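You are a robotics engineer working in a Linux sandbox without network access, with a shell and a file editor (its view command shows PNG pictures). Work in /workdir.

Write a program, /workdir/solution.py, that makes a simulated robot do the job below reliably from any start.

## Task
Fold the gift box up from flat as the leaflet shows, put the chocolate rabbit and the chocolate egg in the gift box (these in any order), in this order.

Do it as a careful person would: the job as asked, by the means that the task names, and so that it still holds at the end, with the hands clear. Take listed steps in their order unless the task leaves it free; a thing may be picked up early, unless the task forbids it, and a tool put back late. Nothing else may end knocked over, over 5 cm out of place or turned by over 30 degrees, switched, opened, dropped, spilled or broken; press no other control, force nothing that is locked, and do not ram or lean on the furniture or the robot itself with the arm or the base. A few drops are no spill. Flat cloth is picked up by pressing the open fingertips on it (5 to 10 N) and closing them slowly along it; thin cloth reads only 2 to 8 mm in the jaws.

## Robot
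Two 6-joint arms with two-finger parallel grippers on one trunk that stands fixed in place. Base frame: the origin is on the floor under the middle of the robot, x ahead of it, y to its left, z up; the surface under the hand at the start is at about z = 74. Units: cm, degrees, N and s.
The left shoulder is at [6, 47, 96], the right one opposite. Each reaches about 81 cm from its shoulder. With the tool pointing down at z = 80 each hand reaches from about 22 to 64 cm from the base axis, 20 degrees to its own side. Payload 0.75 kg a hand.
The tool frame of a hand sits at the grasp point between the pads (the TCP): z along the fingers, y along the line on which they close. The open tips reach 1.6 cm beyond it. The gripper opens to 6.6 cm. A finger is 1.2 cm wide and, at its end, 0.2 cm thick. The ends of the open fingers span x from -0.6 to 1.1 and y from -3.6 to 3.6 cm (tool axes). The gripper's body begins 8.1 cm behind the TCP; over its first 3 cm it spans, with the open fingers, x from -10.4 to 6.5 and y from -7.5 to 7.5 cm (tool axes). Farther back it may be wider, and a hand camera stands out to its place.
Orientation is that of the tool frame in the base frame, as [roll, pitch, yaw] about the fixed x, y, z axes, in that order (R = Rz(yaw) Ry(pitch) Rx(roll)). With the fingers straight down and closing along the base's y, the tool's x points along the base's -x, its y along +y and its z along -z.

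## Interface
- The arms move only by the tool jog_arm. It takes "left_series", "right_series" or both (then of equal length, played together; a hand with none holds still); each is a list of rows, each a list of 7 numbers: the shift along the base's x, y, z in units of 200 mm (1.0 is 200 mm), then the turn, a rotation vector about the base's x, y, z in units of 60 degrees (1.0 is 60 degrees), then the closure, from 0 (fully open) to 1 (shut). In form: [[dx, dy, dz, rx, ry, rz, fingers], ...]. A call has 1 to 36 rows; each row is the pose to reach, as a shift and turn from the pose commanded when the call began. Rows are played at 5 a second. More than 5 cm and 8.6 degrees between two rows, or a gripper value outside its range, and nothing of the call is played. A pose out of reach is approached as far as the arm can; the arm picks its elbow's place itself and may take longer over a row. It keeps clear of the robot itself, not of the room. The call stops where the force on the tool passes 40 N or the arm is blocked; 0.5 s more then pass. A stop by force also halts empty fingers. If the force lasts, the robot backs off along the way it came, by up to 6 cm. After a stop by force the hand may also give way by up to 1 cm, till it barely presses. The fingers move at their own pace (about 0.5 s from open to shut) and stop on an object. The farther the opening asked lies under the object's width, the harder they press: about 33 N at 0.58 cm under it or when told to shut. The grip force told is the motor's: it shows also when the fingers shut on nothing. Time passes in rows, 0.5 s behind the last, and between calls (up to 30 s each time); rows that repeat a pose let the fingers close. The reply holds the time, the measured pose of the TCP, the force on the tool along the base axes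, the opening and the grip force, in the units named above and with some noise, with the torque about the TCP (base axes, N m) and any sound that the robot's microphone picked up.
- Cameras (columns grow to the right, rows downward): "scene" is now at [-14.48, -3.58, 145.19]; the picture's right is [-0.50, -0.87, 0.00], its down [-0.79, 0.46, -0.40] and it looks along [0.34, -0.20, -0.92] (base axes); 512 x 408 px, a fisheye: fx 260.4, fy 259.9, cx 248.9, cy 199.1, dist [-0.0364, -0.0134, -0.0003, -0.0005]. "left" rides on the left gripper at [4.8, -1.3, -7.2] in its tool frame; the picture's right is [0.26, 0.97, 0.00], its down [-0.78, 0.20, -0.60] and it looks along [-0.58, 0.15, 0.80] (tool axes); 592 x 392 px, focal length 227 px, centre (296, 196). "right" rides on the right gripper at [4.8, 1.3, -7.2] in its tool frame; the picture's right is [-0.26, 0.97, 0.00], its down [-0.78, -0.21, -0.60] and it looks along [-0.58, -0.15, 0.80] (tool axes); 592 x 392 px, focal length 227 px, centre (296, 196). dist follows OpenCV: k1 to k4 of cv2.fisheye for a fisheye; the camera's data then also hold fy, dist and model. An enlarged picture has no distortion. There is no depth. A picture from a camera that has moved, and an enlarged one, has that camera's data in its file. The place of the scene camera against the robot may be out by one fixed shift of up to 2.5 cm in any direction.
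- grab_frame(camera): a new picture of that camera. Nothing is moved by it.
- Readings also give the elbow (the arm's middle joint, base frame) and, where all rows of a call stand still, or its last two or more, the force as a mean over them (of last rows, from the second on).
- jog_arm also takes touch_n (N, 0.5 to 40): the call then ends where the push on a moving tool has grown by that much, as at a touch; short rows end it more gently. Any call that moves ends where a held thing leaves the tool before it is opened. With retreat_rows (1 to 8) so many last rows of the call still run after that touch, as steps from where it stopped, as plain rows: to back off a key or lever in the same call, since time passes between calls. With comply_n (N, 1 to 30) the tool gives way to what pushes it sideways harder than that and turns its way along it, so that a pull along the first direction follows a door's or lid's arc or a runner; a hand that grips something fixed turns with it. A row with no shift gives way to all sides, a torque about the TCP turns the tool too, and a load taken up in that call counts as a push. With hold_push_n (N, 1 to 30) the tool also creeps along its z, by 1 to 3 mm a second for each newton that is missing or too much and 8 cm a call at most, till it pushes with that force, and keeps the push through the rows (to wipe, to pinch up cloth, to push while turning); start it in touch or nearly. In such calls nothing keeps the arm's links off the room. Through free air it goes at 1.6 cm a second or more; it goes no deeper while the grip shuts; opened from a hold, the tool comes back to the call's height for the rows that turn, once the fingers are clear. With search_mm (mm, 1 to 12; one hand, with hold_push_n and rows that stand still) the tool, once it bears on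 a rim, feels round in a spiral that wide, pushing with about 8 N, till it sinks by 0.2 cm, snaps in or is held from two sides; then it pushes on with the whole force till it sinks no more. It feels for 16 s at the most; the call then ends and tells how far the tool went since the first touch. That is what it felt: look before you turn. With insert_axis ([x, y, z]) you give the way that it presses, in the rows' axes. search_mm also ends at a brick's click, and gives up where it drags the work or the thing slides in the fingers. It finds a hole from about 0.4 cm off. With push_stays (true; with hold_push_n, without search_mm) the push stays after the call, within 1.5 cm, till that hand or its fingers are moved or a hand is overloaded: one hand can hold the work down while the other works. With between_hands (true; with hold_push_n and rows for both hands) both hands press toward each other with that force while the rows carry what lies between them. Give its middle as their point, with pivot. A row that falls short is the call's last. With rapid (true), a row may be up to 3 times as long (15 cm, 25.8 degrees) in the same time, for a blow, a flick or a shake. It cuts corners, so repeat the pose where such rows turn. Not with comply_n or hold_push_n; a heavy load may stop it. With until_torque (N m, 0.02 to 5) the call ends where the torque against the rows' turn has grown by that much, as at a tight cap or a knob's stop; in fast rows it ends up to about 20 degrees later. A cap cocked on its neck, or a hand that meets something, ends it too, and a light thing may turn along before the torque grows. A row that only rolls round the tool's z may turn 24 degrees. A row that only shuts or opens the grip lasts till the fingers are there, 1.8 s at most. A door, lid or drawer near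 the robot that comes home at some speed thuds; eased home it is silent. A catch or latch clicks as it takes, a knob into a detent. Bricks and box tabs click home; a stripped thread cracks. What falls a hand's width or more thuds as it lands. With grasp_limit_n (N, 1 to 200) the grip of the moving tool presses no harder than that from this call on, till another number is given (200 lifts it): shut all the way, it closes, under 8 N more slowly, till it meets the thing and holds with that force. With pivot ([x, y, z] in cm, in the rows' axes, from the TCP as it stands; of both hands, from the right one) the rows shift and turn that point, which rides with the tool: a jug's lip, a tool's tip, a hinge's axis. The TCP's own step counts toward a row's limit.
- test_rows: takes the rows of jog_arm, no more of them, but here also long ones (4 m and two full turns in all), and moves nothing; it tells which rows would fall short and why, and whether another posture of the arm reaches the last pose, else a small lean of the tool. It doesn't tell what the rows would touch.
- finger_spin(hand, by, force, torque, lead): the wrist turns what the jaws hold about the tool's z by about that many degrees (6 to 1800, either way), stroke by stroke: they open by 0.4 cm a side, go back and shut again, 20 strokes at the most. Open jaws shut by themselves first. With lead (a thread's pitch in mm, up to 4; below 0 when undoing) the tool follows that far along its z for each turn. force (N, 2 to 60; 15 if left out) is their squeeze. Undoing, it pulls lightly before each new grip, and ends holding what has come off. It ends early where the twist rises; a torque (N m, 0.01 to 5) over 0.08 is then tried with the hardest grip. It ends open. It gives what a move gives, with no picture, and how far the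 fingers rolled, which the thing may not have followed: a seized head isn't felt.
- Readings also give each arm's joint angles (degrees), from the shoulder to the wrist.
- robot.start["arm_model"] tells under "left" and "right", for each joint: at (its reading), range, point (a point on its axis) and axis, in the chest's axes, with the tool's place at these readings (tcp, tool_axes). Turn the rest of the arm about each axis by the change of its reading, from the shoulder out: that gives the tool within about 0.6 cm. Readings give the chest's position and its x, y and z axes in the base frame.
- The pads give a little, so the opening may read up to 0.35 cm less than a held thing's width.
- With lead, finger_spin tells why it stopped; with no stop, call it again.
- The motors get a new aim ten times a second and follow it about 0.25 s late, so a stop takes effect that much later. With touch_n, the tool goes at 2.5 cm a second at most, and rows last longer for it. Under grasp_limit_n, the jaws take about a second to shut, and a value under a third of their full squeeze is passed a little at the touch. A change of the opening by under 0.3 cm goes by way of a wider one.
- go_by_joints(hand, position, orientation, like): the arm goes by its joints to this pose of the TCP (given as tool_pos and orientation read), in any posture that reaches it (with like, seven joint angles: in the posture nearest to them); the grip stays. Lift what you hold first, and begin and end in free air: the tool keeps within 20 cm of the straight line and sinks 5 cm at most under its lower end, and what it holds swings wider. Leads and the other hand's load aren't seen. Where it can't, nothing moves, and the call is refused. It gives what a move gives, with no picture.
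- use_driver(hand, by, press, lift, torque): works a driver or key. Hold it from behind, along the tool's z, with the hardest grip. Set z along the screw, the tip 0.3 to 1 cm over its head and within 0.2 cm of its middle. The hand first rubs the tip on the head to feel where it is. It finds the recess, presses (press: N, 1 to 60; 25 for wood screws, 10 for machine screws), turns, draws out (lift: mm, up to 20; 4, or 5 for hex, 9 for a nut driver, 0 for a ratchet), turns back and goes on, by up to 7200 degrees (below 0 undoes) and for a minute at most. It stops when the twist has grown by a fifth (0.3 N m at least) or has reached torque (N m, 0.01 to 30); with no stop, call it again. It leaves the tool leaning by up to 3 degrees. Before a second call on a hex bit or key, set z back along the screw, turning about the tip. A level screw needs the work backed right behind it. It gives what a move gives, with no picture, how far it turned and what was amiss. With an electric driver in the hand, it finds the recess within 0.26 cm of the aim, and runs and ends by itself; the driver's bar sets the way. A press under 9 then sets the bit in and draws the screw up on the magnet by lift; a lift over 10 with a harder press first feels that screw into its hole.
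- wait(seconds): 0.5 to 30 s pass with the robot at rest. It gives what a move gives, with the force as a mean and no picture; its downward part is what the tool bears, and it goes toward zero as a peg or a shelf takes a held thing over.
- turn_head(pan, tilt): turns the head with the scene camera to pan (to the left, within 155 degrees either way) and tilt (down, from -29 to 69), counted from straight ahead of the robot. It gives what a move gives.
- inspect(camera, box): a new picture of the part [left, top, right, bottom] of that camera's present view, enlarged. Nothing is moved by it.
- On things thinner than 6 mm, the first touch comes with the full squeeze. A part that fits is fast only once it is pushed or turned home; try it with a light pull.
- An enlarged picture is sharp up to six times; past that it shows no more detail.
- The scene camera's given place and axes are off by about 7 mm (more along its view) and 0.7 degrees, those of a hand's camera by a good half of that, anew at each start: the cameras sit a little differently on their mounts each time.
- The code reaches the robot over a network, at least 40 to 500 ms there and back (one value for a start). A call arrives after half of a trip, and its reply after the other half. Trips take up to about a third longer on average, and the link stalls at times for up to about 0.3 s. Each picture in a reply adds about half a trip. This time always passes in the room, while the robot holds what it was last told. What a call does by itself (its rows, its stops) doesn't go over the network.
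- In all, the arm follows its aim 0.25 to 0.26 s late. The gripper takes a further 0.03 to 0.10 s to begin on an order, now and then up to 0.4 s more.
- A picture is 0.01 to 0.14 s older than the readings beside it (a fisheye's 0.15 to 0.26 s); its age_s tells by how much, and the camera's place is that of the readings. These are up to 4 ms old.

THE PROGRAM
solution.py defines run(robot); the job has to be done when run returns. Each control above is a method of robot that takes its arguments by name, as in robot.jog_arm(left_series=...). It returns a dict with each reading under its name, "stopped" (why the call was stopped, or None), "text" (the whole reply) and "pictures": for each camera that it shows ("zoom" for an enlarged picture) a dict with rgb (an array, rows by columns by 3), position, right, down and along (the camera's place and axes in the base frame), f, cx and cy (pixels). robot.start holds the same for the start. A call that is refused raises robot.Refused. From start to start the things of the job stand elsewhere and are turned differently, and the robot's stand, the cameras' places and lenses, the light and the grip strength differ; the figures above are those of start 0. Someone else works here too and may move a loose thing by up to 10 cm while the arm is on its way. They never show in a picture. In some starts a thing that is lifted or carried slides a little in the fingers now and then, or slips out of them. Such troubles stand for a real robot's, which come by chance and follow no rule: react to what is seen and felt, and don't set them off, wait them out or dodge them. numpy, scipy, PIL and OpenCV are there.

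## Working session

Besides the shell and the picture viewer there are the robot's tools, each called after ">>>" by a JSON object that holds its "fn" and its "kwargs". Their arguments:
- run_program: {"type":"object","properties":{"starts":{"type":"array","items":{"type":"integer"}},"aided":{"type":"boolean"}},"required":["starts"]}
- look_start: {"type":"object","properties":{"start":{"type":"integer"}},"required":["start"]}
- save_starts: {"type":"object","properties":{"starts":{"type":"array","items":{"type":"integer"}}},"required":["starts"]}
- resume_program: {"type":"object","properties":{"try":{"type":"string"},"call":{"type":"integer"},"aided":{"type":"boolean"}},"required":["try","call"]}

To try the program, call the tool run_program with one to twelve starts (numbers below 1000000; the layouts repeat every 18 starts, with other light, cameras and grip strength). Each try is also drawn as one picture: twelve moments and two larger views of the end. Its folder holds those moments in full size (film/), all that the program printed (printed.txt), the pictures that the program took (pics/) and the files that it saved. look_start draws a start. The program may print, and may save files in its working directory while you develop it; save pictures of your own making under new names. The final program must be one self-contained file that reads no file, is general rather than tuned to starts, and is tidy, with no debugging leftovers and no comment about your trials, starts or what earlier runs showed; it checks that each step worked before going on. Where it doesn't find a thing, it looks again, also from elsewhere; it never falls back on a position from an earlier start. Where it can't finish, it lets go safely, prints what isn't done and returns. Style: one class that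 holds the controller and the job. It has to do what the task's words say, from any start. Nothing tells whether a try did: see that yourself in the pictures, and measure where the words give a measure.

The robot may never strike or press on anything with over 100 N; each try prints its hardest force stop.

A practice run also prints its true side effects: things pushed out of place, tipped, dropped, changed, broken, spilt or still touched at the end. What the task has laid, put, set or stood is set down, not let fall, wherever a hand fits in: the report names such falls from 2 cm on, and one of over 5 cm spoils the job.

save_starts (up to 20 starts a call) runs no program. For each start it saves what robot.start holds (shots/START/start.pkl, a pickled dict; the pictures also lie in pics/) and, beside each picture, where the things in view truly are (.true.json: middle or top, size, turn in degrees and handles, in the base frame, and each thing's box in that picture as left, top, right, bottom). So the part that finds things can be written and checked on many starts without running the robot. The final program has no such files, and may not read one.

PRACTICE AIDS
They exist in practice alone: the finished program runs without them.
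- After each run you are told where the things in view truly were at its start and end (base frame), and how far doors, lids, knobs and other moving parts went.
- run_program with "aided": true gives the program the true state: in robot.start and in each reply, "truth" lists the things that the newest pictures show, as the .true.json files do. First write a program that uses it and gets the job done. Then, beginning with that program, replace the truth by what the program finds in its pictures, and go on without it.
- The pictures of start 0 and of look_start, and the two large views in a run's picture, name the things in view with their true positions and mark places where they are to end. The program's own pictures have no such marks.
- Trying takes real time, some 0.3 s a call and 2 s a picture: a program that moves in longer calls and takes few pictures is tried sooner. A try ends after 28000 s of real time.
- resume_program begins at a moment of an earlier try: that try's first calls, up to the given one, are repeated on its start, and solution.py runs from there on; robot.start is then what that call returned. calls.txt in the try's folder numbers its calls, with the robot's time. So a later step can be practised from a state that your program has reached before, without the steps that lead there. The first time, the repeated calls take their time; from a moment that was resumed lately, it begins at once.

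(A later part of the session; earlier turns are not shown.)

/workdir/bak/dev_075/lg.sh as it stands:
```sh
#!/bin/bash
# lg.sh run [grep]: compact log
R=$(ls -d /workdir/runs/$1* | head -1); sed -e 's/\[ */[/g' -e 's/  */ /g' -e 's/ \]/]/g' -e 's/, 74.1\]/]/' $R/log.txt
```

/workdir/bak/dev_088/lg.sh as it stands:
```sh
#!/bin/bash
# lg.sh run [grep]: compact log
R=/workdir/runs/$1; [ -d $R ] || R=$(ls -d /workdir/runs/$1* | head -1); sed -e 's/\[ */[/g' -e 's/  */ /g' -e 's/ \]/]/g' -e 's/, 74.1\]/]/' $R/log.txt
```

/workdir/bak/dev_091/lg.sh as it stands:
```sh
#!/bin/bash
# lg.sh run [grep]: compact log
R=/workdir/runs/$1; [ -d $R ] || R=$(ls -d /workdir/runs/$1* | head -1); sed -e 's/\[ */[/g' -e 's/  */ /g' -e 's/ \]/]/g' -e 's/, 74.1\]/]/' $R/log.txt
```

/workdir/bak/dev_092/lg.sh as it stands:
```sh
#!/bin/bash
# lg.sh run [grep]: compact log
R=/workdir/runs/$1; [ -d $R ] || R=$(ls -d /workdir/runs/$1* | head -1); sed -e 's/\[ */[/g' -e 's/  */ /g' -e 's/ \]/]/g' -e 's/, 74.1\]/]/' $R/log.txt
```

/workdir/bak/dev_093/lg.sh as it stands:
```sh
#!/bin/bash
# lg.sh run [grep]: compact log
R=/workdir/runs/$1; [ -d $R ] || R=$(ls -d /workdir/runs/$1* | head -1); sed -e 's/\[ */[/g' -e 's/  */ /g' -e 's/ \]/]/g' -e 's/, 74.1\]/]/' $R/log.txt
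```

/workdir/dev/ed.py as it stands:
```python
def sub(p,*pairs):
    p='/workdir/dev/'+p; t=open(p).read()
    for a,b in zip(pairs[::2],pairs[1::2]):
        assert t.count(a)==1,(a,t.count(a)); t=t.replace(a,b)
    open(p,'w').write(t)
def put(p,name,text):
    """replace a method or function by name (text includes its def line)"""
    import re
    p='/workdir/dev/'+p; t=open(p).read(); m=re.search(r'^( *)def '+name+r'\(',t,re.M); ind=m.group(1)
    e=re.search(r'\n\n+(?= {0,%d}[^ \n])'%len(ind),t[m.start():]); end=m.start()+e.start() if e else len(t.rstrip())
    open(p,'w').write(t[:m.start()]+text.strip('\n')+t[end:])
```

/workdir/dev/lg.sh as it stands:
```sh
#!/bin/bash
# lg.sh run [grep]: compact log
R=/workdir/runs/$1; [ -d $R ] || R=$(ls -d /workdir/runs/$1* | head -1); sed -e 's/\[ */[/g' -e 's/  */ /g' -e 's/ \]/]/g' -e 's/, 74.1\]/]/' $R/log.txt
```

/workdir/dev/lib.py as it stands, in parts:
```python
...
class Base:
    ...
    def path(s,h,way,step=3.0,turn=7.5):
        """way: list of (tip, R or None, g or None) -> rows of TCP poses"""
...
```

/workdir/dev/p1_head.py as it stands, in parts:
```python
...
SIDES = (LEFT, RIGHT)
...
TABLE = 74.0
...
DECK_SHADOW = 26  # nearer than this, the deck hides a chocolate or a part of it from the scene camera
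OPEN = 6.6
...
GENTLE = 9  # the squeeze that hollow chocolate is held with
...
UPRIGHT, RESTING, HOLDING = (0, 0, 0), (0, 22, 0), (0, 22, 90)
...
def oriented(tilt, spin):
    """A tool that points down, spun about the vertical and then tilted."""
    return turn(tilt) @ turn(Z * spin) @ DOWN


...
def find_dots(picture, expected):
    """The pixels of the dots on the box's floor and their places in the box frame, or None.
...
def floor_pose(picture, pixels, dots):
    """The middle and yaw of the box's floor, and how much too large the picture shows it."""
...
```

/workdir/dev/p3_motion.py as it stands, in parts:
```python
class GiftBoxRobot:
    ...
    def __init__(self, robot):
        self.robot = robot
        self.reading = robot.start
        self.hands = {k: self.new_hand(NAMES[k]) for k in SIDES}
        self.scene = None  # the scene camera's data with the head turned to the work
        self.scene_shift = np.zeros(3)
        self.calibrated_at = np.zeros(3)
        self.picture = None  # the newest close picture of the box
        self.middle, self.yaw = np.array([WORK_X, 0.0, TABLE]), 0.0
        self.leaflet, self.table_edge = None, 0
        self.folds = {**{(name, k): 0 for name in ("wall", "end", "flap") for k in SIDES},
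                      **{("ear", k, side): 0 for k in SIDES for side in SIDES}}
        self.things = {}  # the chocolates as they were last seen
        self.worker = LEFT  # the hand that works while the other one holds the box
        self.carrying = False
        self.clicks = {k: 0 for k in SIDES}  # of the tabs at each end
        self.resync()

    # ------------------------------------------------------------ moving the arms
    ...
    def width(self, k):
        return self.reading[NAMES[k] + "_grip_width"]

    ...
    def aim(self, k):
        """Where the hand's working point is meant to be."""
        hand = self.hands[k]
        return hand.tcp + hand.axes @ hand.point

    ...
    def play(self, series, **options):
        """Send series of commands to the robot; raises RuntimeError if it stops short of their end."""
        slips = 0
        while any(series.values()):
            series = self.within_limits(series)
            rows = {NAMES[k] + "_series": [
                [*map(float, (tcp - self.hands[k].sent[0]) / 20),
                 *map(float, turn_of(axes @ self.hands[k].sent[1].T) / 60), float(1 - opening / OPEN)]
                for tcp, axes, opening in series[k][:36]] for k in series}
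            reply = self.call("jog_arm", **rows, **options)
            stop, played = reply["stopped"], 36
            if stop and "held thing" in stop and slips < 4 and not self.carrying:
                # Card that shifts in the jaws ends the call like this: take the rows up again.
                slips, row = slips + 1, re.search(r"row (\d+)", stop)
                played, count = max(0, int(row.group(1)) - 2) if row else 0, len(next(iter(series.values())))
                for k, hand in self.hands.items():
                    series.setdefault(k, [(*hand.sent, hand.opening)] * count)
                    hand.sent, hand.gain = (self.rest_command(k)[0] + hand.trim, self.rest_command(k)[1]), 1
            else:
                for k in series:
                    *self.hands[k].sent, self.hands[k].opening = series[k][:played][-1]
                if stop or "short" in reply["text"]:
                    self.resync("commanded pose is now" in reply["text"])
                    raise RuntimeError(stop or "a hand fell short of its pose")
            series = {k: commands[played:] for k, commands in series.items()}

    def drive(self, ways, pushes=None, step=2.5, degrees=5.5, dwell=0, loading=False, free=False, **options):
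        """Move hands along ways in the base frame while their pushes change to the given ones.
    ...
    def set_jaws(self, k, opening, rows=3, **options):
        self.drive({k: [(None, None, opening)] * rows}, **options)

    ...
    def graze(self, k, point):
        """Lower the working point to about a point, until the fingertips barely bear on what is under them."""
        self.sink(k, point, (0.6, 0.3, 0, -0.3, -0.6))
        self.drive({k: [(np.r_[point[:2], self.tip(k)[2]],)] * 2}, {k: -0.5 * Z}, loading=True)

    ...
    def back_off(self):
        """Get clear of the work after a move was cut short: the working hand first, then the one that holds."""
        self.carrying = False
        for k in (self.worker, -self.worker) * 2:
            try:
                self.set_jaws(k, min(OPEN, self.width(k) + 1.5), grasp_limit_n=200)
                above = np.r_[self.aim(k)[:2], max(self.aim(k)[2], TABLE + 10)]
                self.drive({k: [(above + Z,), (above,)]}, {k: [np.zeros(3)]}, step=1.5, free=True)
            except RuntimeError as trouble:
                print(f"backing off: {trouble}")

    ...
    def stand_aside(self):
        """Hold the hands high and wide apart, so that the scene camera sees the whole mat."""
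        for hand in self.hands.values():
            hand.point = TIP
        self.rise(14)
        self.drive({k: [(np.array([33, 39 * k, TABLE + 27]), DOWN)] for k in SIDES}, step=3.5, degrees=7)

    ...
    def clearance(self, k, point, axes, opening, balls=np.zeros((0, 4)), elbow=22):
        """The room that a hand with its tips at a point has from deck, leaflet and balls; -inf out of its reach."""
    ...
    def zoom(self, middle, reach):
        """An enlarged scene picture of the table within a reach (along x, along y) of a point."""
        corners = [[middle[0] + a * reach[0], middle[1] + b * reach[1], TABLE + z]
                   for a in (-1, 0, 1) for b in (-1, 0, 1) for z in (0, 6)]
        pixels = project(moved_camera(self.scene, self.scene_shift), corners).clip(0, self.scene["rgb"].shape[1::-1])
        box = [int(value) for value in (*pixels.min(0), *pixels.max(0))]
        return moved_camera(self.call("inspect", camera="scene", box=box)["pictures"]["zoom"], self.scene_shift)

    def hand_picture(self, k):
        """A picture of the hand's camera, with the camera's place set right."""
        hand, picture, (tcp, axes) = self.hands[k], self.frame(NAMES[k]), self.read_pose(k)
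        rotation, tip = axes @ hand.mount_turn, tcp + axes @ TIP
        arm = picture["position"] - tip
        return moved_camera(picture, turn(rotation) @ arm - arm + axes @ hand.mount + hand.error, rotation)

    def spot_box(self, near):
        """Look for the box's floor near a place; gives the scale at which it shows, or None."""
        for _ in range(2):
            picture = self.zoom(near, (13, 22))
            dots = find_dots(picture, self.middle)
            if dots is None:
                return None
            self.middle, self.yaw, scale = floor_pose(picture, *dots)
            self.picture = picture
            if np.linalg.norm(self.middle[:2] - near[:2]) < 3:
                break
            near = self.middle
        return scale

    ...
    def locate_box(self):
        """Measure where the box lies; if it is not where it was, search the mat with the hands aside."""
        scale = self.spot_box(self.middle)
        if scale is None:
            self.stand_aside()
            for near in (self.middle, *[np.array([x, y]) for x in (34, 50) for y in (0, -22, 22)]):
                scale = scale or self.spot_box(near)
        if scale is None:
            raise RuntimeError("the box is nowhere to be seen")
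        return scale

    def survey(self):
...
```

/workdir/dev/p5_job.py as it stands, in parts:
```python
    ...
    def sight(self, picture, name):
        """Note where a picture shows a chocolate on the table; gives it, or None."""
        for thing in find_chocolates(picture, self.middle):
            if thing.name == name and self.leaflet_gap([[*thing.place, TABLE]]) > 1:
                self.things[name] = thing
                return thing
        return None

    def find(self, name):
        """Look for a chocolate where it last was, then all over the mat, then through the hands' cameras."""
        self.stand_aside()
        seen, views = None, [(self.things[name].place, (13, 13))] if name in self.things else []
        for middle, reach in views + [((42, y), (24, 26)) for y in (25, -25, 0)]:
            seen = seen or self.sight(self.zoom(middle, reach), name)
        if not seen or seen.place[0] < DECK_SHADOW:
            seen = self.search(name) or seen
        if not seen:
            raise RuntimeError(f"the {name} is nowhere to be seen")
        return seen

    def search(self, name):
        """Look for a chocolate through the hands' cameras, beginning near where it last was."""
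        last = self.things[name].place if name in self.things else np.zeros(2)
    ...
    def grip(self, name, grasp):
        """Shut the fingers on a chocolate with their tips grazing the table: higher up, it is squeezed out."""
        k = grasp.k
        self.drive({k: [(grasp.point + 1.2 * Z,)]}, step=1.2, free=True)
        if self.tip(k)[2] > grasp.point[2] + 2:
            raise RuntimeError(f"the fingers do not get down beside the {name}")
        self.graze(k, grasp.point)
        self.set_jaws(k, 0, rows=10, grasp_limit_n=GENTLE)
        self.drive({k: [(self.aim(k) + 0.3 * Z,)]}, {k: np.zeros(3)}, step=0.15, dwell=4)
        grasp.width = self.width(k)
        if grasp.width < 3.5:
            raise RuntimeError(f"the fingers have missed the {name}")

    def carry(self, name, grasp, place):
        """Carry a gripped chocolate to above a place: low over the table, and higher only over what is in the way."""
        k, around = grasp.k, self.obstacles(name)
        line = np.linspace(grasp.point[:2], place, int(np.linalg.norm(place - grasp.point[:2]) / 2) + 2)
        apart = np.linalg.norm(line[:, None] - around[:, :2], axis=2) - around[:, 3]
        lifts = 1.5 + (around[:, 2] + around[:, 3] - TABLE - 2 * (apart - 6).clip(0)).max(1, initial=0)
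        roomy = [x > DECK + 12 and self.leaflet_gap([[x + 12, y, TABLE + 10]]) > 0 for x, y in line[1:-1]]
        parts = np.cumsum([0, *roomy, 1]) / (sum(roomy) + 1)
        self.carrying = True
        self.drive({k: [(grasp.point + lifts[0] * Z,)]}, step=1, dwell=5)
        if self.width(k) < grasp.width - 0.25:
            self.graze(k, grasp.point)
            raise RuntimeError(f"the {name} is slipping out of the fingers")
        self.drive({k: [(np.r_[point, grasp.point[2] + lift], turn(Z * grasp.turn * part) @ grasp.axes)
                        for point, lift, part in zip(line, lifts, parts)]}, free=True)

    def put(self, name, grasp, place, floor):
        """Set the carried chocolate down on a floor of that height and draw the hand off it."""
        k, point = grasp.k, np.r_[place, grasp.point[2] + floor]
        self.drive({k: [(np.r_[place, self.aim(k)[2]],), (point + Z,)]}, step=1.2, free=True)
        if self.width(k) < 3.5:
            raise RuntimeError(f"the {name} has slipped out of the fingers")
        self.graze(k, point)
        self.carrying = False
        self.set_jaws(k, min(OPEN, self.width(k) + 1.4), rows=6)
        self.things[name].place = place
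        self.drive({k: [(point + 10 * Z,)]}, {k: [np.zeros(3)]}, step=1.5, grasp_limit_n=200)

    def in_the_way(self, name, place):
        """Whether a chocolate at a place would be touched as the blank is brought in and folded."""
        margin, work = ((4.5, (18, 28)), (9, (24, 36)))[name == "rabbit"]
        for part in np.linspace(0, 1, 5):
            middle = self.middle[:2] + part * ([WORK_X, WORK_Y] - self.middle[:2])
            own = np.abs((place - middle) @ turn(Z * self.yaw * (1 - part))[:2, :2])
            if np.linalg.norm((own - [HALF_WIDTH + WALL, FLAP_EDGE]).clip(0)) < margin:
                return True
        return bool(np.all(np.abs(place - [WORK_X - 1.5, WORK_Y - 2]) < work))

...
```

>>> {"fn": "run_program", "kwargs": {"starts": [174,192,210,166], "aided": true}}

```text
start 174: the program ran to its end; ended at 363 s after 174 calls; force stops 0; side effects: none; picture: runs/107_start174/film.png
truly, at the start (base frame, cm): gift box middle [31.0, -7.8, 74.1], turned 45.0 degrees; chocolate rabbit middle [37.8, 23.1, 77.9], turned -14.0 degrees; gift box inside top [30.8, -7.6, 74.3], turned 45.0 degrees; chocolate egg middle [22.0, -33.0, 75.5], turned -137.0 degrees; gift box right back ear middle [33.4, 6.4, 74.1], turned to 0.0 degrees (shut 90.0, open 0.0); gift box right outer wall middle [39.4, 0.5, 74.1], turned to 0.0 degrees (shut 90.0, open 0.0); gift box right wall top middle [41.3, 2.4, 74.1], turned to 0.0 degrees (shut 90.0, open 0.0); gift box right inner wall middle [43.2, 4.3, 74.1], turned to 0.0 degrees (shut 90.0, open 0.0); leaflet middle [58.1, 6.2, 87.3], turned -82.0 degrees; gift box back wall middle [25.0, -1.8, 74.1], turned to 0.0 degrees (shut 90.0, open 0.0); gift box right front ear middle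 [45.3, -5.6, 74.1], turned to 0.0 degrees (shut 90.0, open 0.0); gift box front wall middle [37.1, -13.9, 74.1], turned to 0.0 degrees (shut 90.0, open 0.0); gift box left front ear middle [28.7, -22.1, 74.1], turned to 0.0 degrees (shut 90.0, open 0.0); gift box left outer wall middle [22.7, -16.1, 74.1], turned to 0.0 degrees (shut 90.0, open 0.0); gift box left inner wall middle [18.9, -20.0, 74.1], turned to 0.0 degrees (shut 90.0, open 0.0); glue stick middle [66.8, -53.5, 78.8], turned -70.0 degrees
truly, at the end (base frame, cm): gift box middle [36.4, 4.2, 74.2], turned 98.0 degrees; chocolate rabbit middle [37.9, 40.9, 77.9], turned -13.0 degrees; gift box inside top [36.0, 4.1, 74.3], turned 98.0 degrees; chocolate egg middle [35.8, -33.5, 75.5], turned -137.0 degrees; gift box right inner wall middle [34.0, 21.2, 74.2], turned to -0.0 degrees (shut 90.0, open 0.0); gift box left inner wall middle [38.8, -12.8, 74.2], turned to -0.0 degrees (shut 90.0, open 0.0); gift box right wall top middle [34.4, 18.5, 74.2], turned to 0.5 degrees (shut 90.0, open 0.0); gift box left wall top middle [38.4, -10.2, 74.2], turned to 0.8 degrees (shut 90.0, open 0.0); gift box right outer wall middle [34.8, 15.8, 74.1], turned to -0.0 degrees (shut 90.0, open 0.0); gift box left outer wall middle [38.1, -7.5, 74.1], turned to -0.0 degrees (shut 90.0, open 0.0); gift box right front ear middle [43.1, 16.9, 74.2], turned to 0.0 degrees (shut 90.0, open 0.0); gift box left back ear middle [29.7, -8.6, 74.6], turned to 0.1 degrees (shut 90.0, open 0.0); gift box left front ear middle [46.4, -6.2, 74.2], turned to 0.1 degrees (shut 90.0, open 0.0); gift box right back ear middle [26.5, 14.6, 74.6], turned to 0.1 degrees (shut 90.0, open 0.0); gift box front wall middle [44.9, 5.4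, 74.2], turned to 1.0 degrees (shut 90.0, open 0.0); gift box back wall middle [28.0, 3.0, 74.6], turned to 10.6 degrees (shut 90.0, open 0.0)
truly, parts that move: gift box right back ear turns from 90 (shut) to 0 (open) degrees: 0 at the start, 0 to 0.1 on the way, 0.1 at the end; gift box right outer wall turns from 90 (shut) to 0 (open) degrees: 0 at the start, 0 to 2.3 on the way, -0 at the end; gift box right wall top turns from 90 (shut) to 0 (open) degrees: 0 at the start, 0 to 0.5 on the way, 0.5 at the end; gift box right inner wall turns from 90 (shut) to 0 (open) degrees: 0 at the start, 0 to 0 on the way, -0 at the end; gift box back wall turns from 90 (shut) to 0 (open) degrees: 0 at the start, 0 to 35 on the way, 10.6 at the end; gift box right front ear turns from 90 (shut) to 0 (open) degrees: 0 at the start, 0 to 0.1 on the way, 0 at the end; gift box front wall turns from 90 (shut) to 0 (open) degrees: 0 at the start, 0 to 4.9 on the way, 1 at the end; gift box left front ear turns from 90 (shut) to 0 (open) degrees: 0 at the start, 0 to 0.2 on the way, 0.1 at the end

start 192: the program ran to its end; ended at 340 s after 170 calls; force stops 0; side effects: none; picture: runs/107_start192/film.png
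truly, at the start (base frame, cm): gift box middle [31.0, -7.8, 74.1], turned 45.0 degrees; chocolate rabbit middle [37.8, 23.1, 77.9], turned -14.0 degrees; gift box inside top [30.8, -7.6, 74.3], turned 45.0 degrees; chocolate egg middle [22.0, -33.0, 75.5], turned -137.0 degrees; gift box right back ear middle [33.4, 6.4, 74.1], turned to 0.0 degrees (shut 90.0, open 0.0); gift box left front ear middle [28.7, -22.1, 74.1], turned to 0.0 degrees (shut 90.0, open 0.0); gift box right outer wall middle [39.4, 0.5, 74.1], turned to 0.0 degrees (shut 90.0, open 0.0); gift box right wall top middle [41.3, 2.4, 74.1], turned to 0.0 degrees (shut 90.0, open 0.0); gift box right inner wall middle [43.2, 4.3, 74.1], turned to 0.0 degrees (shut 90.0, open 0.0); gift box front wall middle [37.1, -13.9, 74.1], turned to 0.0 degrees (shut 90.0, open 0.0); leaflet middle [58.1, 6.2, 87.3], turned -82.0 degrees; gift box back wall middle [25.0, -1.8, 74.1], turned to 0.0 degrees (shut 90.0, open 0.0); gift box left outer wall middle [22.7, -16.1, 74.1], turned to 0.0 degrees (shut 90.0, open 0.0); gift box right front ear middle [45.3, -5.6, 74.1], turned to 0.0 degrees (shut 90.0, open 0.0); gift box left inner wall middle [18.9, -20.0, 74.1], turned to 0.0 degrees (shut 90.0, open 0.0)
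truly, at the end (base frame, cm): gift box middle [36.3, 4.1, 74.2], turned 97.0 degrees; chocolate rabbit middle [38.1, 40.8, 77.9], turned -14.0 degrees; gift box inside top [35.9, 4.0, 74.3], turned 97.0 degrees; chocolate egg middle [35.4, -33.7, 75.5], turned -139.0 degrees; gift box left inner wall middle [38.5, -13.0, 74.2], turned to 0.0 degrees (shut 90.0, open 0.0); gift box right inner wall middle [34.2, 21.1, 74.2], turned to -0.0 degrees (shut 90.0, open 0.0); gift box left wall top middle [38.1, -10.3, 74.2], turned to 0.9 degrees (shut 90.0, open 0.0); gift box right wall top middle [34.5, 18.4, 74.2], turned to 0.6 degrees (shut 90.0, open 0.0); gift box right outer wall middle [34.8, 15.7, 74.2], turned to -0.0 degrees (shut 90.0, open 0.0); gift box left outer wall middle [37.8, -7.6, 74.1], turned to -0.0 degrees (shut 90.0, open 0.0); gift box right front ear middle [43.2, 16.7, 74.2], turned to 0.0 degrees (shut 90.0, open 0.0); gift box left back ear middle [29.4, -8.6, 74.6], turned to 0.2 degrees (shut 90.0, open 0.0); gift box left front ear middle [46.1, -6.5, 74.2], turned to 0.1 degrees (shut 90.0, open 0.0); gift box right back ear middle [26.5, 14.6, 74.5], turned to 0.1 degrees (shut 90.0, open 0.0); gift box front wall middle [44.8, 5.1, 74.2], turned to 0.9 degrees (shut 90.0, open 0.0); gift box back wall middle [27.8, 3.0, 74.6], turned to 9.9 degrees (shut 90.0, open 0.0)
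truly, parts that move: gift box right back ear turns from 90 (shut) to 0 (open) degrees: 0 at the start, 0 to 0.1 on the way, 0.1 at the end; gift box left front ear turns from 90 (shut) to 0 (open) degrees: 0 at the start, 0 to 0.1 on the way, 0.1 at the end; gift box right outer wall turns from 90 (shut) to 0 (open) degrees: 0 at the start, -0.1 to 2.6 on the way, -0 at the end; gift box right wall top turns from 90 (shut) to 0 (open) degrees: 0 at the start, 0 to 0.6 on the way, 0.6 at the end; gift box right inner wall turns from 90 (shut) to 0 (open) degrees: 0 at the start, 0 to 0 on the way, -0 at the end; gift box front wall turns from 90 (shut) to 0 (open) degrees: 0 at the start, 0 to 5.1 on the way, 0.9 at the end; gift box back wall turns from 90 (shut) to 0 (open) degrees: 0 at the start, 0 to 34.4 on the way, 9.9 at the end; gift box left outer wall turns from 90 (shut) to 0 (open) degrees: 0 at the start, -0.1 to 3.5 on the way, -0 at the end

start 210: the program ran to its end; ended at 342 s after 171 calls; force stops 0; side effects: none; picture: runs/107_start210/film.png
truly, at the start (base frame, cm): gift box middle [31.0, -7.8, 74.1], turned 45.0 degrees; chocolate rabbit middle [37.8, 23.2, 77.9], turned -14.0 degrees; gift box inside top [30.8, -7.5, 74.3], turned 45.0 degrees; chocolate egg middle [22.0, -33.0, 75.5], turned -137.0 degrees; gift box right back ear middle [33.4, 6.4, 74.1], turned to 0.0 degrees (shut 90.0, open 0.0); gift box right wall top middle [41.3, 2.4, 74.1], turned to 0.0 degrees (shut 90.0, open 0.0); gift box right inner wall middle [43.2, 4.3, 74.1], turned to 0.0 degrees (shut 90.0, open 0.0); gift box right outer wall middle [39.4, 0.5, 74.1], turned to 0.0 degrees (shut 90.0, open 0.0); leaflet middle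 [58.1, 6.2, 87.3], turned -82.0 degrees; gift box back wall middle [25.0, -1.8, 74.1], turned to 0.0 degrees (shut 90.0, open 0.0); gift box right front ear middle [45.3, -5.5, 74.1], turned to 0.0 degrees (shut 90.0, open 0.0); gift box left front ear middle [28.7, -22.0, 74.1], turned to 0.0 degrees (shut 90.0, open 0.0); gift box front wall middle [37.1, -13.9, 74.1], turned to 0.0 degrees (shut 90.0, open 0.0); gift box left outer wall middle [22.7, -16.1, 74.1], turned to 0.0 degrees (shut 90.0, open 0.0); glue stick middle [66.8, -53.5, 78.8], turned -70.0 degrees
truly, at the end (base frame, cm): gift box middle [36.4, 4.4, 74.2], turned 97.0 degrees; chocolate rabbit middle [37.9, 40.9, 77.9], turned -13.0 degrees; gift box inside top [36.0, 4.3, 74.3], turned 97.0 degrees; chocolate egg middle [35.5, -33.7, 75.5], turned -135.0 degrees; gift box left inner wall middle [38.5, -12.7, 74.2], turned to 0.0 degrees (shut 90.0, open 0.0); gift box right inner wall middle [34.3, 21.4, 74.2], turned to -0.0 degrees (shut 90.0, open 0.0); gift box right wall top middle [34.6, 18.7, 74.2], turned to 0.5 degrees (shut 90.0, open 0.0); gift box left wall top middle [38.2, -10.0, 74.2], turned to 0.8 degrees (shut 90.0, open 0.0); gift box right outer wall middle [34.9, 16.0, 74.2], turned to 0.0 degrees (shut 90.0, open 0.0); gift box left outer wall middle [37.9, -7.3, 74.2], turned to -0.0 degrees (shut 90.0, open 0.0); gift box right front ear middle [43.3, 17.0, 74.2], turned to 0.0 degrees (shut 90.0, open 0.0); gift box left back ear middle [29.5, -8.3, 74.6], turned to 0.1 degrees (shut 90.0, open 0.0); gift box left front ear middle [46.2, -6.2, 74.2], turned to 0.1 degrees (shut 90.0, open 0.0); gift box right back ear middle [26.6, 14.9, 74.6], turned to 0.1 degrees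 (shut 90.0, open 0.0); gift box front wall middle [44.9, 5.4, 74.2], turned to 0.9 degrees (shut 90.0, open 0.0); gift box back wall middle [27.9, 3.3, 74.6], turned to 10.2 degrees (shut 90.0, open 0.0)
truly, parts that move: gift box right back ear turns from 90 (shut) to 0 (open) degrees: 0 at the start, 0 to 0.1 on the way, 0.1 at the end; gift box right wall top turns from 90 (shut) to 0 (open) degrees: 0 at the start, 0 to 0.5 on the way, 0.5 at the end; gift box right inner wall turns from 90 (shut) to 0 (open) degrees: 0 at the start, 0 to 0 on the way, -0 at the end; gift box right outer wall turns from 90 (shut) to 0 (open) degrees: 0 at the start, 0 to 2.3 on the way, 0 at the end; gift box back wall turns from 90 (shut) to 0 (open) degrees: 0 at the start, 0 to 34.9 on the way, 10.2 at the end; gift box right front ear turns from 90 (shut) to 0 (open) degrees: 0 at the start, 0 to 0.1 on the way, 0 at the end; gift box left front ear turns from 90 (shut) to 0 (open) degrees: 0 at the start, 0 to 0.1 on the way, 0.1 at the end; gift box front wall turns from 90 (shut) to 0 (open) degrees: 0 at the start, 0 to 4.9 on the way, 0.9 at the end

start 166: the program ran to its end; ended at 285 s after 169 calls; force stops 0; side effects: none; picture: runs/107_start166/film.png
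truly, at the start (base frame, cm): gift box middle [32.4, -12.6, 74.1], turned -84.0 degrees; chocolate rabbit middle [29.6, 19.2, 77.9], turned 104.0 degrees; gift box inside top [32.8, -12.6, 74.3], turned -84.0 degrees; chocolate egg middle [32.9, -35.3, 75.5], turned -23.0 degrees; gift box left wall top middle [30.8, 1.8, 74.1], turned to 0.0 degrees (shut 90.0, open 0.0); gift box left inner wall middle [30.5, 4.5, 74.1], turned to 0.0 degrees (shut 90.0, open 0.0); gift box left back ear middle [39.5, -0.1, 74.1], turned to 0.0 degrees (shut 90.0, open 0.0); gift box left outer wall middle [31.1, -0.9, 74.1], turned to 0.0 degrees (shut 90.0, open 0.0); leaflet middle [57.3, -1.2, 87.3], turned -92.0 degrees; gift box right inner wall middle [34.3, -29.7, 74.1], turned to 0.0 degrees (shut 90.0, open 0.0); gift box left front ear middle [22.7, -1.9, 74.1], turned to 0.0 degrees (shut 90.0, open 0.0); gift box right wall top middle [34.0, -27.0, 74.1], turned to 0.0 degrees (shut 90.0, open 0.0); gift box back wall middle [40.9, -11.7, 74.1], turned to -0.0 degrees (shut 90.0, open 0.0); gift box right outer wall middle [33.7, -24.3, 74.1], turned to 0.0 degrees (shut 90.0, open 0.0); gift box right back ear middle [42.1, -23.3, 74.1], turned to 0.0 degrees (shut 90.0, open 0.0); gift box right front ear middle [25.3, -25.2, 74.1], turned to 0.0 degrees (shut 90.0, open 0.0)
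truly, at the end (base frame, cm): gift box middle [36.0, 3.8, 74.2], turned -92.0 degrees; chocolate rabbit middle [36.9, 41.4, 77.9], turned 105.0 degrees; gift box inside top [36.4, 3.8, 74.3], turned -92.0 degrees; chocolate egg middle [37.0, -39.6, 75.5], turned -19.0 degrees; gift box right inner wall middle [35.3, -13.4, 74.2], turned to 0.0 degrees (shut 90.0, open 0.0); gift box left inner wall middle [36.6, 21.0, 74.2], turned to -0.0 degrees (shut 90.0, open 0.0); gift box right wall top middle [35.4, -10.7, 74.2], turned to 0.9 degrees (shut 90.0, open 0.0); gift box left wall top middle [36.5, 18.3, 74.2], turned to 0.9 degrees (shut 90.0, open 0.0); gift box right outer wall middle [35.5, -7.9, 74.2], turned to -0.0 degrees (shut 90.0, open 0.0); gift box left outer wall middle [36.4, 15.5, 74.1], turned to -0.0 degrees (shut 90.0, open 0.0); gift box right back ear middle [43.9, -8.2, 74.2], turned to 0.1 degrees (shut 90.0, open 0.0); gift box left front ear middle [28.0, 15.8, 74.5], turned to 0.1 degrees (shut 90.0, open 0.0); gift box left back ear middle [44.8, 15.2, 74.2], turned to 0.0 degrees (shut 90.0, open 0.0); gift box right front ear middle [27.1, -7.5, 74.5], turned to 0.2 degrees (shut 90.0, open 0.0); leaflet middle [57.3, -1.2, 87.3], turned -92.0 degrees; gift box back wall middle [44.5, 3.5, 74.2], turned to 0.6 degrees (shut 90.0, open 0.0)
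truly, parts that move: gift box left wall top turns from 90 (shut) to 0 (open) degrees: 0 at the start, 0 to 0.9 on the way, 0.9 at the end; gift box left inner wall turns from 90 (shut) to 0 (open) degrees: 0 at the start, 0 to 0 on the way, -0 at the end; gift box left back ear turns from 90 (shut) to 0 (open) degrees: 0 at the start, 0 to 0 on the way, 0 at the end; gift box left outer wall turns from 90 (shut) to 0 (open) degrees: 0 at the start, -0.1 to 1.4 on the way, -0 at the end; gift box right inner wall turns from 90 (shut) to 0 (open) degrees: 0 at the start, 0 to 0 on the way, 0 at the end; gift box left front ear turns from 90 (shut) to 0 (open) degrees: 0 at the start, 0 to 0.1 on the way, 0.1 at the end; gift box right wall top turns from 90 (shut) to 0 (open) degrees: 0 at the start, 0 to 0.9 on the way, 0.9 at the end; gift box back wall turns from 90 (shut) to 0 (open) degrees: -0 at the start, -0 to 4.8 on the way, 0.6 at the end
```

```bash
cd /workdir; for n in 174 192 210 166; do echo "## $n"; dev/lg.sh 107_start$n | grep -E 'egg (r|un)|rabbit (r|un)|blind|grasp|ERR|STOP|reach' | sed -e 's/ true.*//' | awk '/unseen/{u++; next} {if(u) printf "(%d unseen) ",u; u=0; printf "%s | ",$0}' ; echo; done
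```

```text
## 174
(4 unseen) #36 egg r0 [22.1 -33.1] y140 m0.08 | #39 rabbit r0 [37.3 22.8] y345 m0.07 | == blind search egg | (1 unseen) #46 egg r0 [22.1 -33.1] y143 m0.08 | == blind search rabbit | #49 rabbit r0 [37.9 22.9] y345 m0.09 | #51 egg r0 [21.8 -32.6] y155 m0.17 | #53 egg r0 [21.6 -32.3] y85 m0.29 | #55 egg r0 [21.9 -34.2] y133 m0.05 |  grasp -1 [-20.5 21.9] spin 43 turn 0 score 0.2 | #58 egg r0 [22.9 -34.] y132 m0.04 | #77 egg r0 [35.1 -33.3] y133 m0.07 | #79 rabbit r0 [37.2 22.7] y343 m0.07 | #81 rabbit r0 [37.3 22.8] y346 m0.08 |  grasp 1 [0. -0.] spin 76 turn 0 score 1.2 | #83 rabbit r0 [37.9 22.9] y346 m0.11 | #106 rabbit r0 [37.4 40.3] y347 m0.09 | #139 egg r0 [35.3 -33.2] y136 m0.05 | #139 rabbit r0 [37.5 40.4] y347 m0.11 | 
## 192
(1 unseen) #30 egg r0 [22.3 -32.7] y170 m0.17 | #32 egg r0 [21.9 -34.3] y133 m0.05 | #35 rabbit r0 [37.1 22.8] y346 m0.08 | == blind search egg | (1 unseen) #42 egg r0 [22.2 -33.3] y138 m0.09 | == blind search rabbit | #45 rabbit r0 [37.7 22.8] y347 m0.09 | #47 egg r0 [22.4 -32.6] y168 m0.18 | #49 egg r0 [22.4 -32.8] y177 m0.22 | #51 egg r0 [21.9 -34.3] y133 m0.05 |  grasp -1 [-20.4 22.] spin 43 turn 0 score 0.2 | #54 egg r0 [22.9 -33.7] y134 m0.04 | #73 egg r0 [35. -33.6] y133 m0.07 | #75 rabbit r0 [37.1 22.8] y343 m0.11 | #77 rabbit r0 [37.1 22.8] y347 m0.08 |  grasp 1 [0. -0.] spin 77 turn 0 score 1.2 | #79 rabbit r0 [37.9 22.9] y347 m0.10 | #101 rabbit r0 [37.2 40.2] y347 m0.09 | #134 egg r0 [35.3 -33.5] y132 m0.05 | #134 rabbit r0 [37.4 40.2] y343 m0.13 | 
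## 210
(1 unseen) #30 egg r0 [22.5 -32.7] y165 m0.22 | #32 egg r0 [22. -34.3] y135 m0.05 | #35 rabbit r0 [37. 23.] y346 m0.07 | == blind search egg | (1 unseen) #42 egg r0 [22.5 -33.1] y140 m0.06 | == blind search rabbit | #45 rabbit r0 [37.5 22.9] y346 m0.10 | #47 egg r0 [22.4 -32.5] y164 m0.19 | #49 egg r0 [22.3 -32.8] y162 m0.24 | #51 egg r0 [22. -34.3] y136 m0.06 |  grasp -1 [-21.6 20.8] spin 46 turn 0 score -0.1 | #54 egg r0 [23. -33.8] y133 m0.05 | #73 egg r0 [35.2 -33.4] y136 m0.06 | #75 rabbit r0 [37. 22.9] y346 m0.09 | #77 rabbit r0 [37.1 23.] y347 m0.08 |  grasp 1 [0. -0.] spin 77 turn 0 score 1.2 | #79 rabbit r0 [37.8 22.9] y347 m0.11 | #102 rabbit r0 [37. 40.6] y347 m0.08 | #135 egg r0 [35.4 -33.3] y131 m0.06 | #135 rabbit r0 [37.1 40.6] y347 m0.11 | 
## 166
(1 unseen) #29 egg r0 [32.4 -34.6] y247 m0.08 | #31 rabbit r0 [29.3 19.2] y104 m0.09 | == blind search egg | (1 unseen) #38 egg r0 [33.2 -33.] y56 m0.08 | == blind search rabbit | #41 rabbit r0 [29. 19.2] y102 m0.09 | #43 egg r0 [32.5 -34.5] y242 m0.09 | #45 egg r0 [32.4 -34.5] y247 m0.09 |  grasp -1 [0. -0.] spin -23 turn 0 score 1.3 | #47 egg r0 [32.1 -34.4] y243 m0.04 | #71 egg r0 [36.6 -38.8] y251 m0.10 | #73 rabbit r0 [29.2 19.1] y105 m0.12 | #75 rabbit r0 [29.4 19.3] y105 m0.11 |  grasp 1 [0. -0.] spin 15 turn 0 score 1.1 | #77 rabbit r0 [28.9 19.1] y103 m0.12 | #100 rabbit r0 [36.4 41.1] y107 m0.09 | #133 egg r0 [36.5 -38.9] y247 m0.08 | #133 rabbit r0 [36.4 41.] y111 m0.12 | 
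```

```bash
cd /workdir/dev; cat > /tmp/e.py <<'E'
import sys,re; sys.path.insert(0,'/workdir/dev')
from ed import *
t=open('/workdir/dev/p5_job.py').read()
t=re.sub(r'    def search\(self, name\):.*?        return None\n\n','',t,flags=re.S); open('/workdir/dev/p5_job.py','w').write(t)
put('p5_job.py','find','''
    def find(self, name):
        """Look for a chocolate where it last was, then all over the mat, then through the hands' cameras."""
        self.stand_aside()
        seen, views = None, [(self.things[name].place, (13, 13))] if name in self.things else []
        for middle, reach in views + [((42, y), (24, 26)) for y in (25, -25, 0)]:
            seen = seen or self.sight(self.zoom(middle, reach), name)
        if not seen or seen.place[0] < DECK_SHADOW:
            near = self.things[name].place if name in self.things else self.middle[:2]
            seen = self.search(lambda picture: self.sight(picture, name), near) or seen
        if not seen:
            raise RuntimeError(f"the {name} is nowhere to be seen")
        return seen
''')
put('p3_motion.py','spot_box','''
    def search(self, sight, near):
        """Look about through the hands' cameras, beginning near a place, until sight finds something in a picture."""
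        posts = [(np.array([x, k * y]), k, spin) for x, spin in ((30, 90), (39, 0)) for k in SIDES for y in (6, 22, 38)]
        for place, k, spin in sorted(posts, key=lambda post: np.linalg.norm(post[0] - near)):
            view = np.r_[place, TABLE + 18], oriented(-X * k * RESTING[1], k * spin), OPEN
            if self.clearance(k, *view) > 1:
                self.drive({k: [view]}, step=3.5, degrees=7, free=True)
                seen = sight(self.hand_picture(k))
                self.stand_aside()
                if seen:
                    return seen
        return None

    def sight_box(self, picture):
        """Note where a picture shows the box's floor; gives the scale at which it shows, or None."""
        dots = find_dots(picture, self.middle)
        if dots is None:
            return None
        self.middle, self.yaw, scale = floor_pose(picture, *dots)
        self.picture = picture
        return scale

    def spot_box(self, near):
        """Sight the box near a place, and once more if it lies off the middle of that picture."""
        scale = self.sight_box(self.zoom(near, (13, 22)))
        if scale and np.linalg.norm(self.middle[:2] - near[:2]) > 3:
            scale = self.sight_box(self.zoom(self.middle, (13, 22)))
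        return scale
''')
sub('p3_motion.py','''                scale = scale or self.spot_box(near)
        if scale is None:
''','''                scale = scale or self.spot_box(near)
        if scale is None and self.search(self.sight_box, self.middle[:2]):
            scale = self.spot_box(self.middle)
        if scale is None:
''',
'''        self.carrying = False
        self.clicks''','''        self.carried = None  # the name and grasp of the chocolate in the working hand
        self.clicks''',
'and not self.carrying:','and not self.carried:',
'''        self.carrying = False
        for k in (self.worker, -self.worker) * 2:
            try:
''','''        for k in (self.worker, -self.worker) * 2:
            try:
                if self.carried:
                    self.put_back()
''')
sub('p5_job.py','''        self.carrying = True
''','''        self.carried = name, grasp
''','''            self.graze(k, grasp.point)
            raise RuntimeError(f"the {name} is slipping''','''            self.carried = None
            self.graze(k, grasp.point)
            raise RuntimeError(f"the {name} is slipping''',
'''        self.graze(k, point)
        self.carrying = False
''','''        self.carried = None
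        self.graze(k, point)
''',
'''    def in_the_way(self''','''    def put_back(self):
        """Take the carried chocolate back to where it lay, if the fingers still hold it."""
        (name, grasp), self.carried = self.carried, None
        k, place = grasp.k, grasp.point[:2]
        self.set_jaws(k, 0, grasp_limit_n=GENTLE)
        if self.width(k) > grasp.width - 0.5:
            height = grasp.hover[2] if self.aim(k)[2] > grasp.point[2] + 2 else self.aim(k)[2]
            self.drive({k: [(np.r_[self.aim(k)[:2], height],), (np.r_[place, height], grasp.axes)]}, free=True)
            self.put(name, grasp, place, 0)

    def in_the_way(self''')
E
python3 /tmp/e.py; grep -n carrying p[1-5]*.py wrap.py; sed -n '/def put_back/,/def in_the_way/p' p5_job.py
```

```text
    def put_back(self):
        """Take the carried chocolate back to where it lay, if the fingers still hold it."""
        (name, grasp), self.carried = self.carried, None
        k, place = grasp.k, grasp.point[:2]
        self.set_jaws(k, 0, grasp_limit_n=GENTLE)
        if self.width(k) > grasp.width - 0.5:
            height = grasp.hover[2] if self.aim(k)[2] > grasp.point[2] + 2 else self.aim(k)[2]
            self.drive({k: [(np.r_[self.aim(k)[:2], height],), (np.r_[place, height], grasp.axes)]}, free=True)
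            self.put(name, grasp, place, 0)

    def in_the_way(self, name, place):
```

```bash
cd /workdir; ls; ls dev; wc -l dev/p[1-9]_*.py; cat dev/mk.sh; cat dev/e26.py; cat dev/e14.py
```

```text
bak
dev
m.png
m0.png
m1.png
pics
runs
shots
solution.py
start0
brief.py
c1.py
e1.py
e10.py
e11.py
e12.py
e13.py
e14.py
e15.py
e16.py
e17.py
e18.py
e19.py
e2.py
e20.py
e21.py
e22.py
e23.py
e24.py
e25.py
e26.py
e3.py
e4.py
e5.py
e6.py
e7.py
e8.py
e9.py
ed.py
id.py
id2.py
lc.sh
lg.sh
lib.py
mk.sh
mont.py
p1_head.py
p2_see.py
p3_motion.py
p4_073.bak
p4_fold.py
p5_job.py
rab.py
shots.py
show.sh
sk.py
sk_064.py
tc.py
tc2.py
tf.py
top.py
vis.py
wrap.py
  298 dev/p1_head.py
  152 dev/p2_see.py
  491 dev/p3_motion.py
  271 dev/p4_fold.py
  313 dev/p5_job.py
 1525 total
#!/bin/bash
cd /workdir/dev; cat p[1-9]_*.py wrap.py $1.py > ../solution.py; python3 -c "import ast;ast.parse(open('/workdir/solution.py').read())"
def run(robot):
    s=Dev(robot)
    try:
        s.survey(); s.calibrate(); s.find_all()
        for name in CHOCOLATES:
            keep=s.things.pop(name); s.say('== blind search',name); t=s.search(name); s.things.setdefault(name,keep)
        s.move_in()
        far, near = s.wall_place(False), s.wall_place(True)
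        s.fold(lambda: s.folds["wall", RIGHT], 8, far, lambda: s.crease(LEFT), s.look, lambda: s.bring_box(near))
    finally: s.save()
def run(robot):
    s=Dev(robot)
    try: s.job()
    finally: s.save()
```

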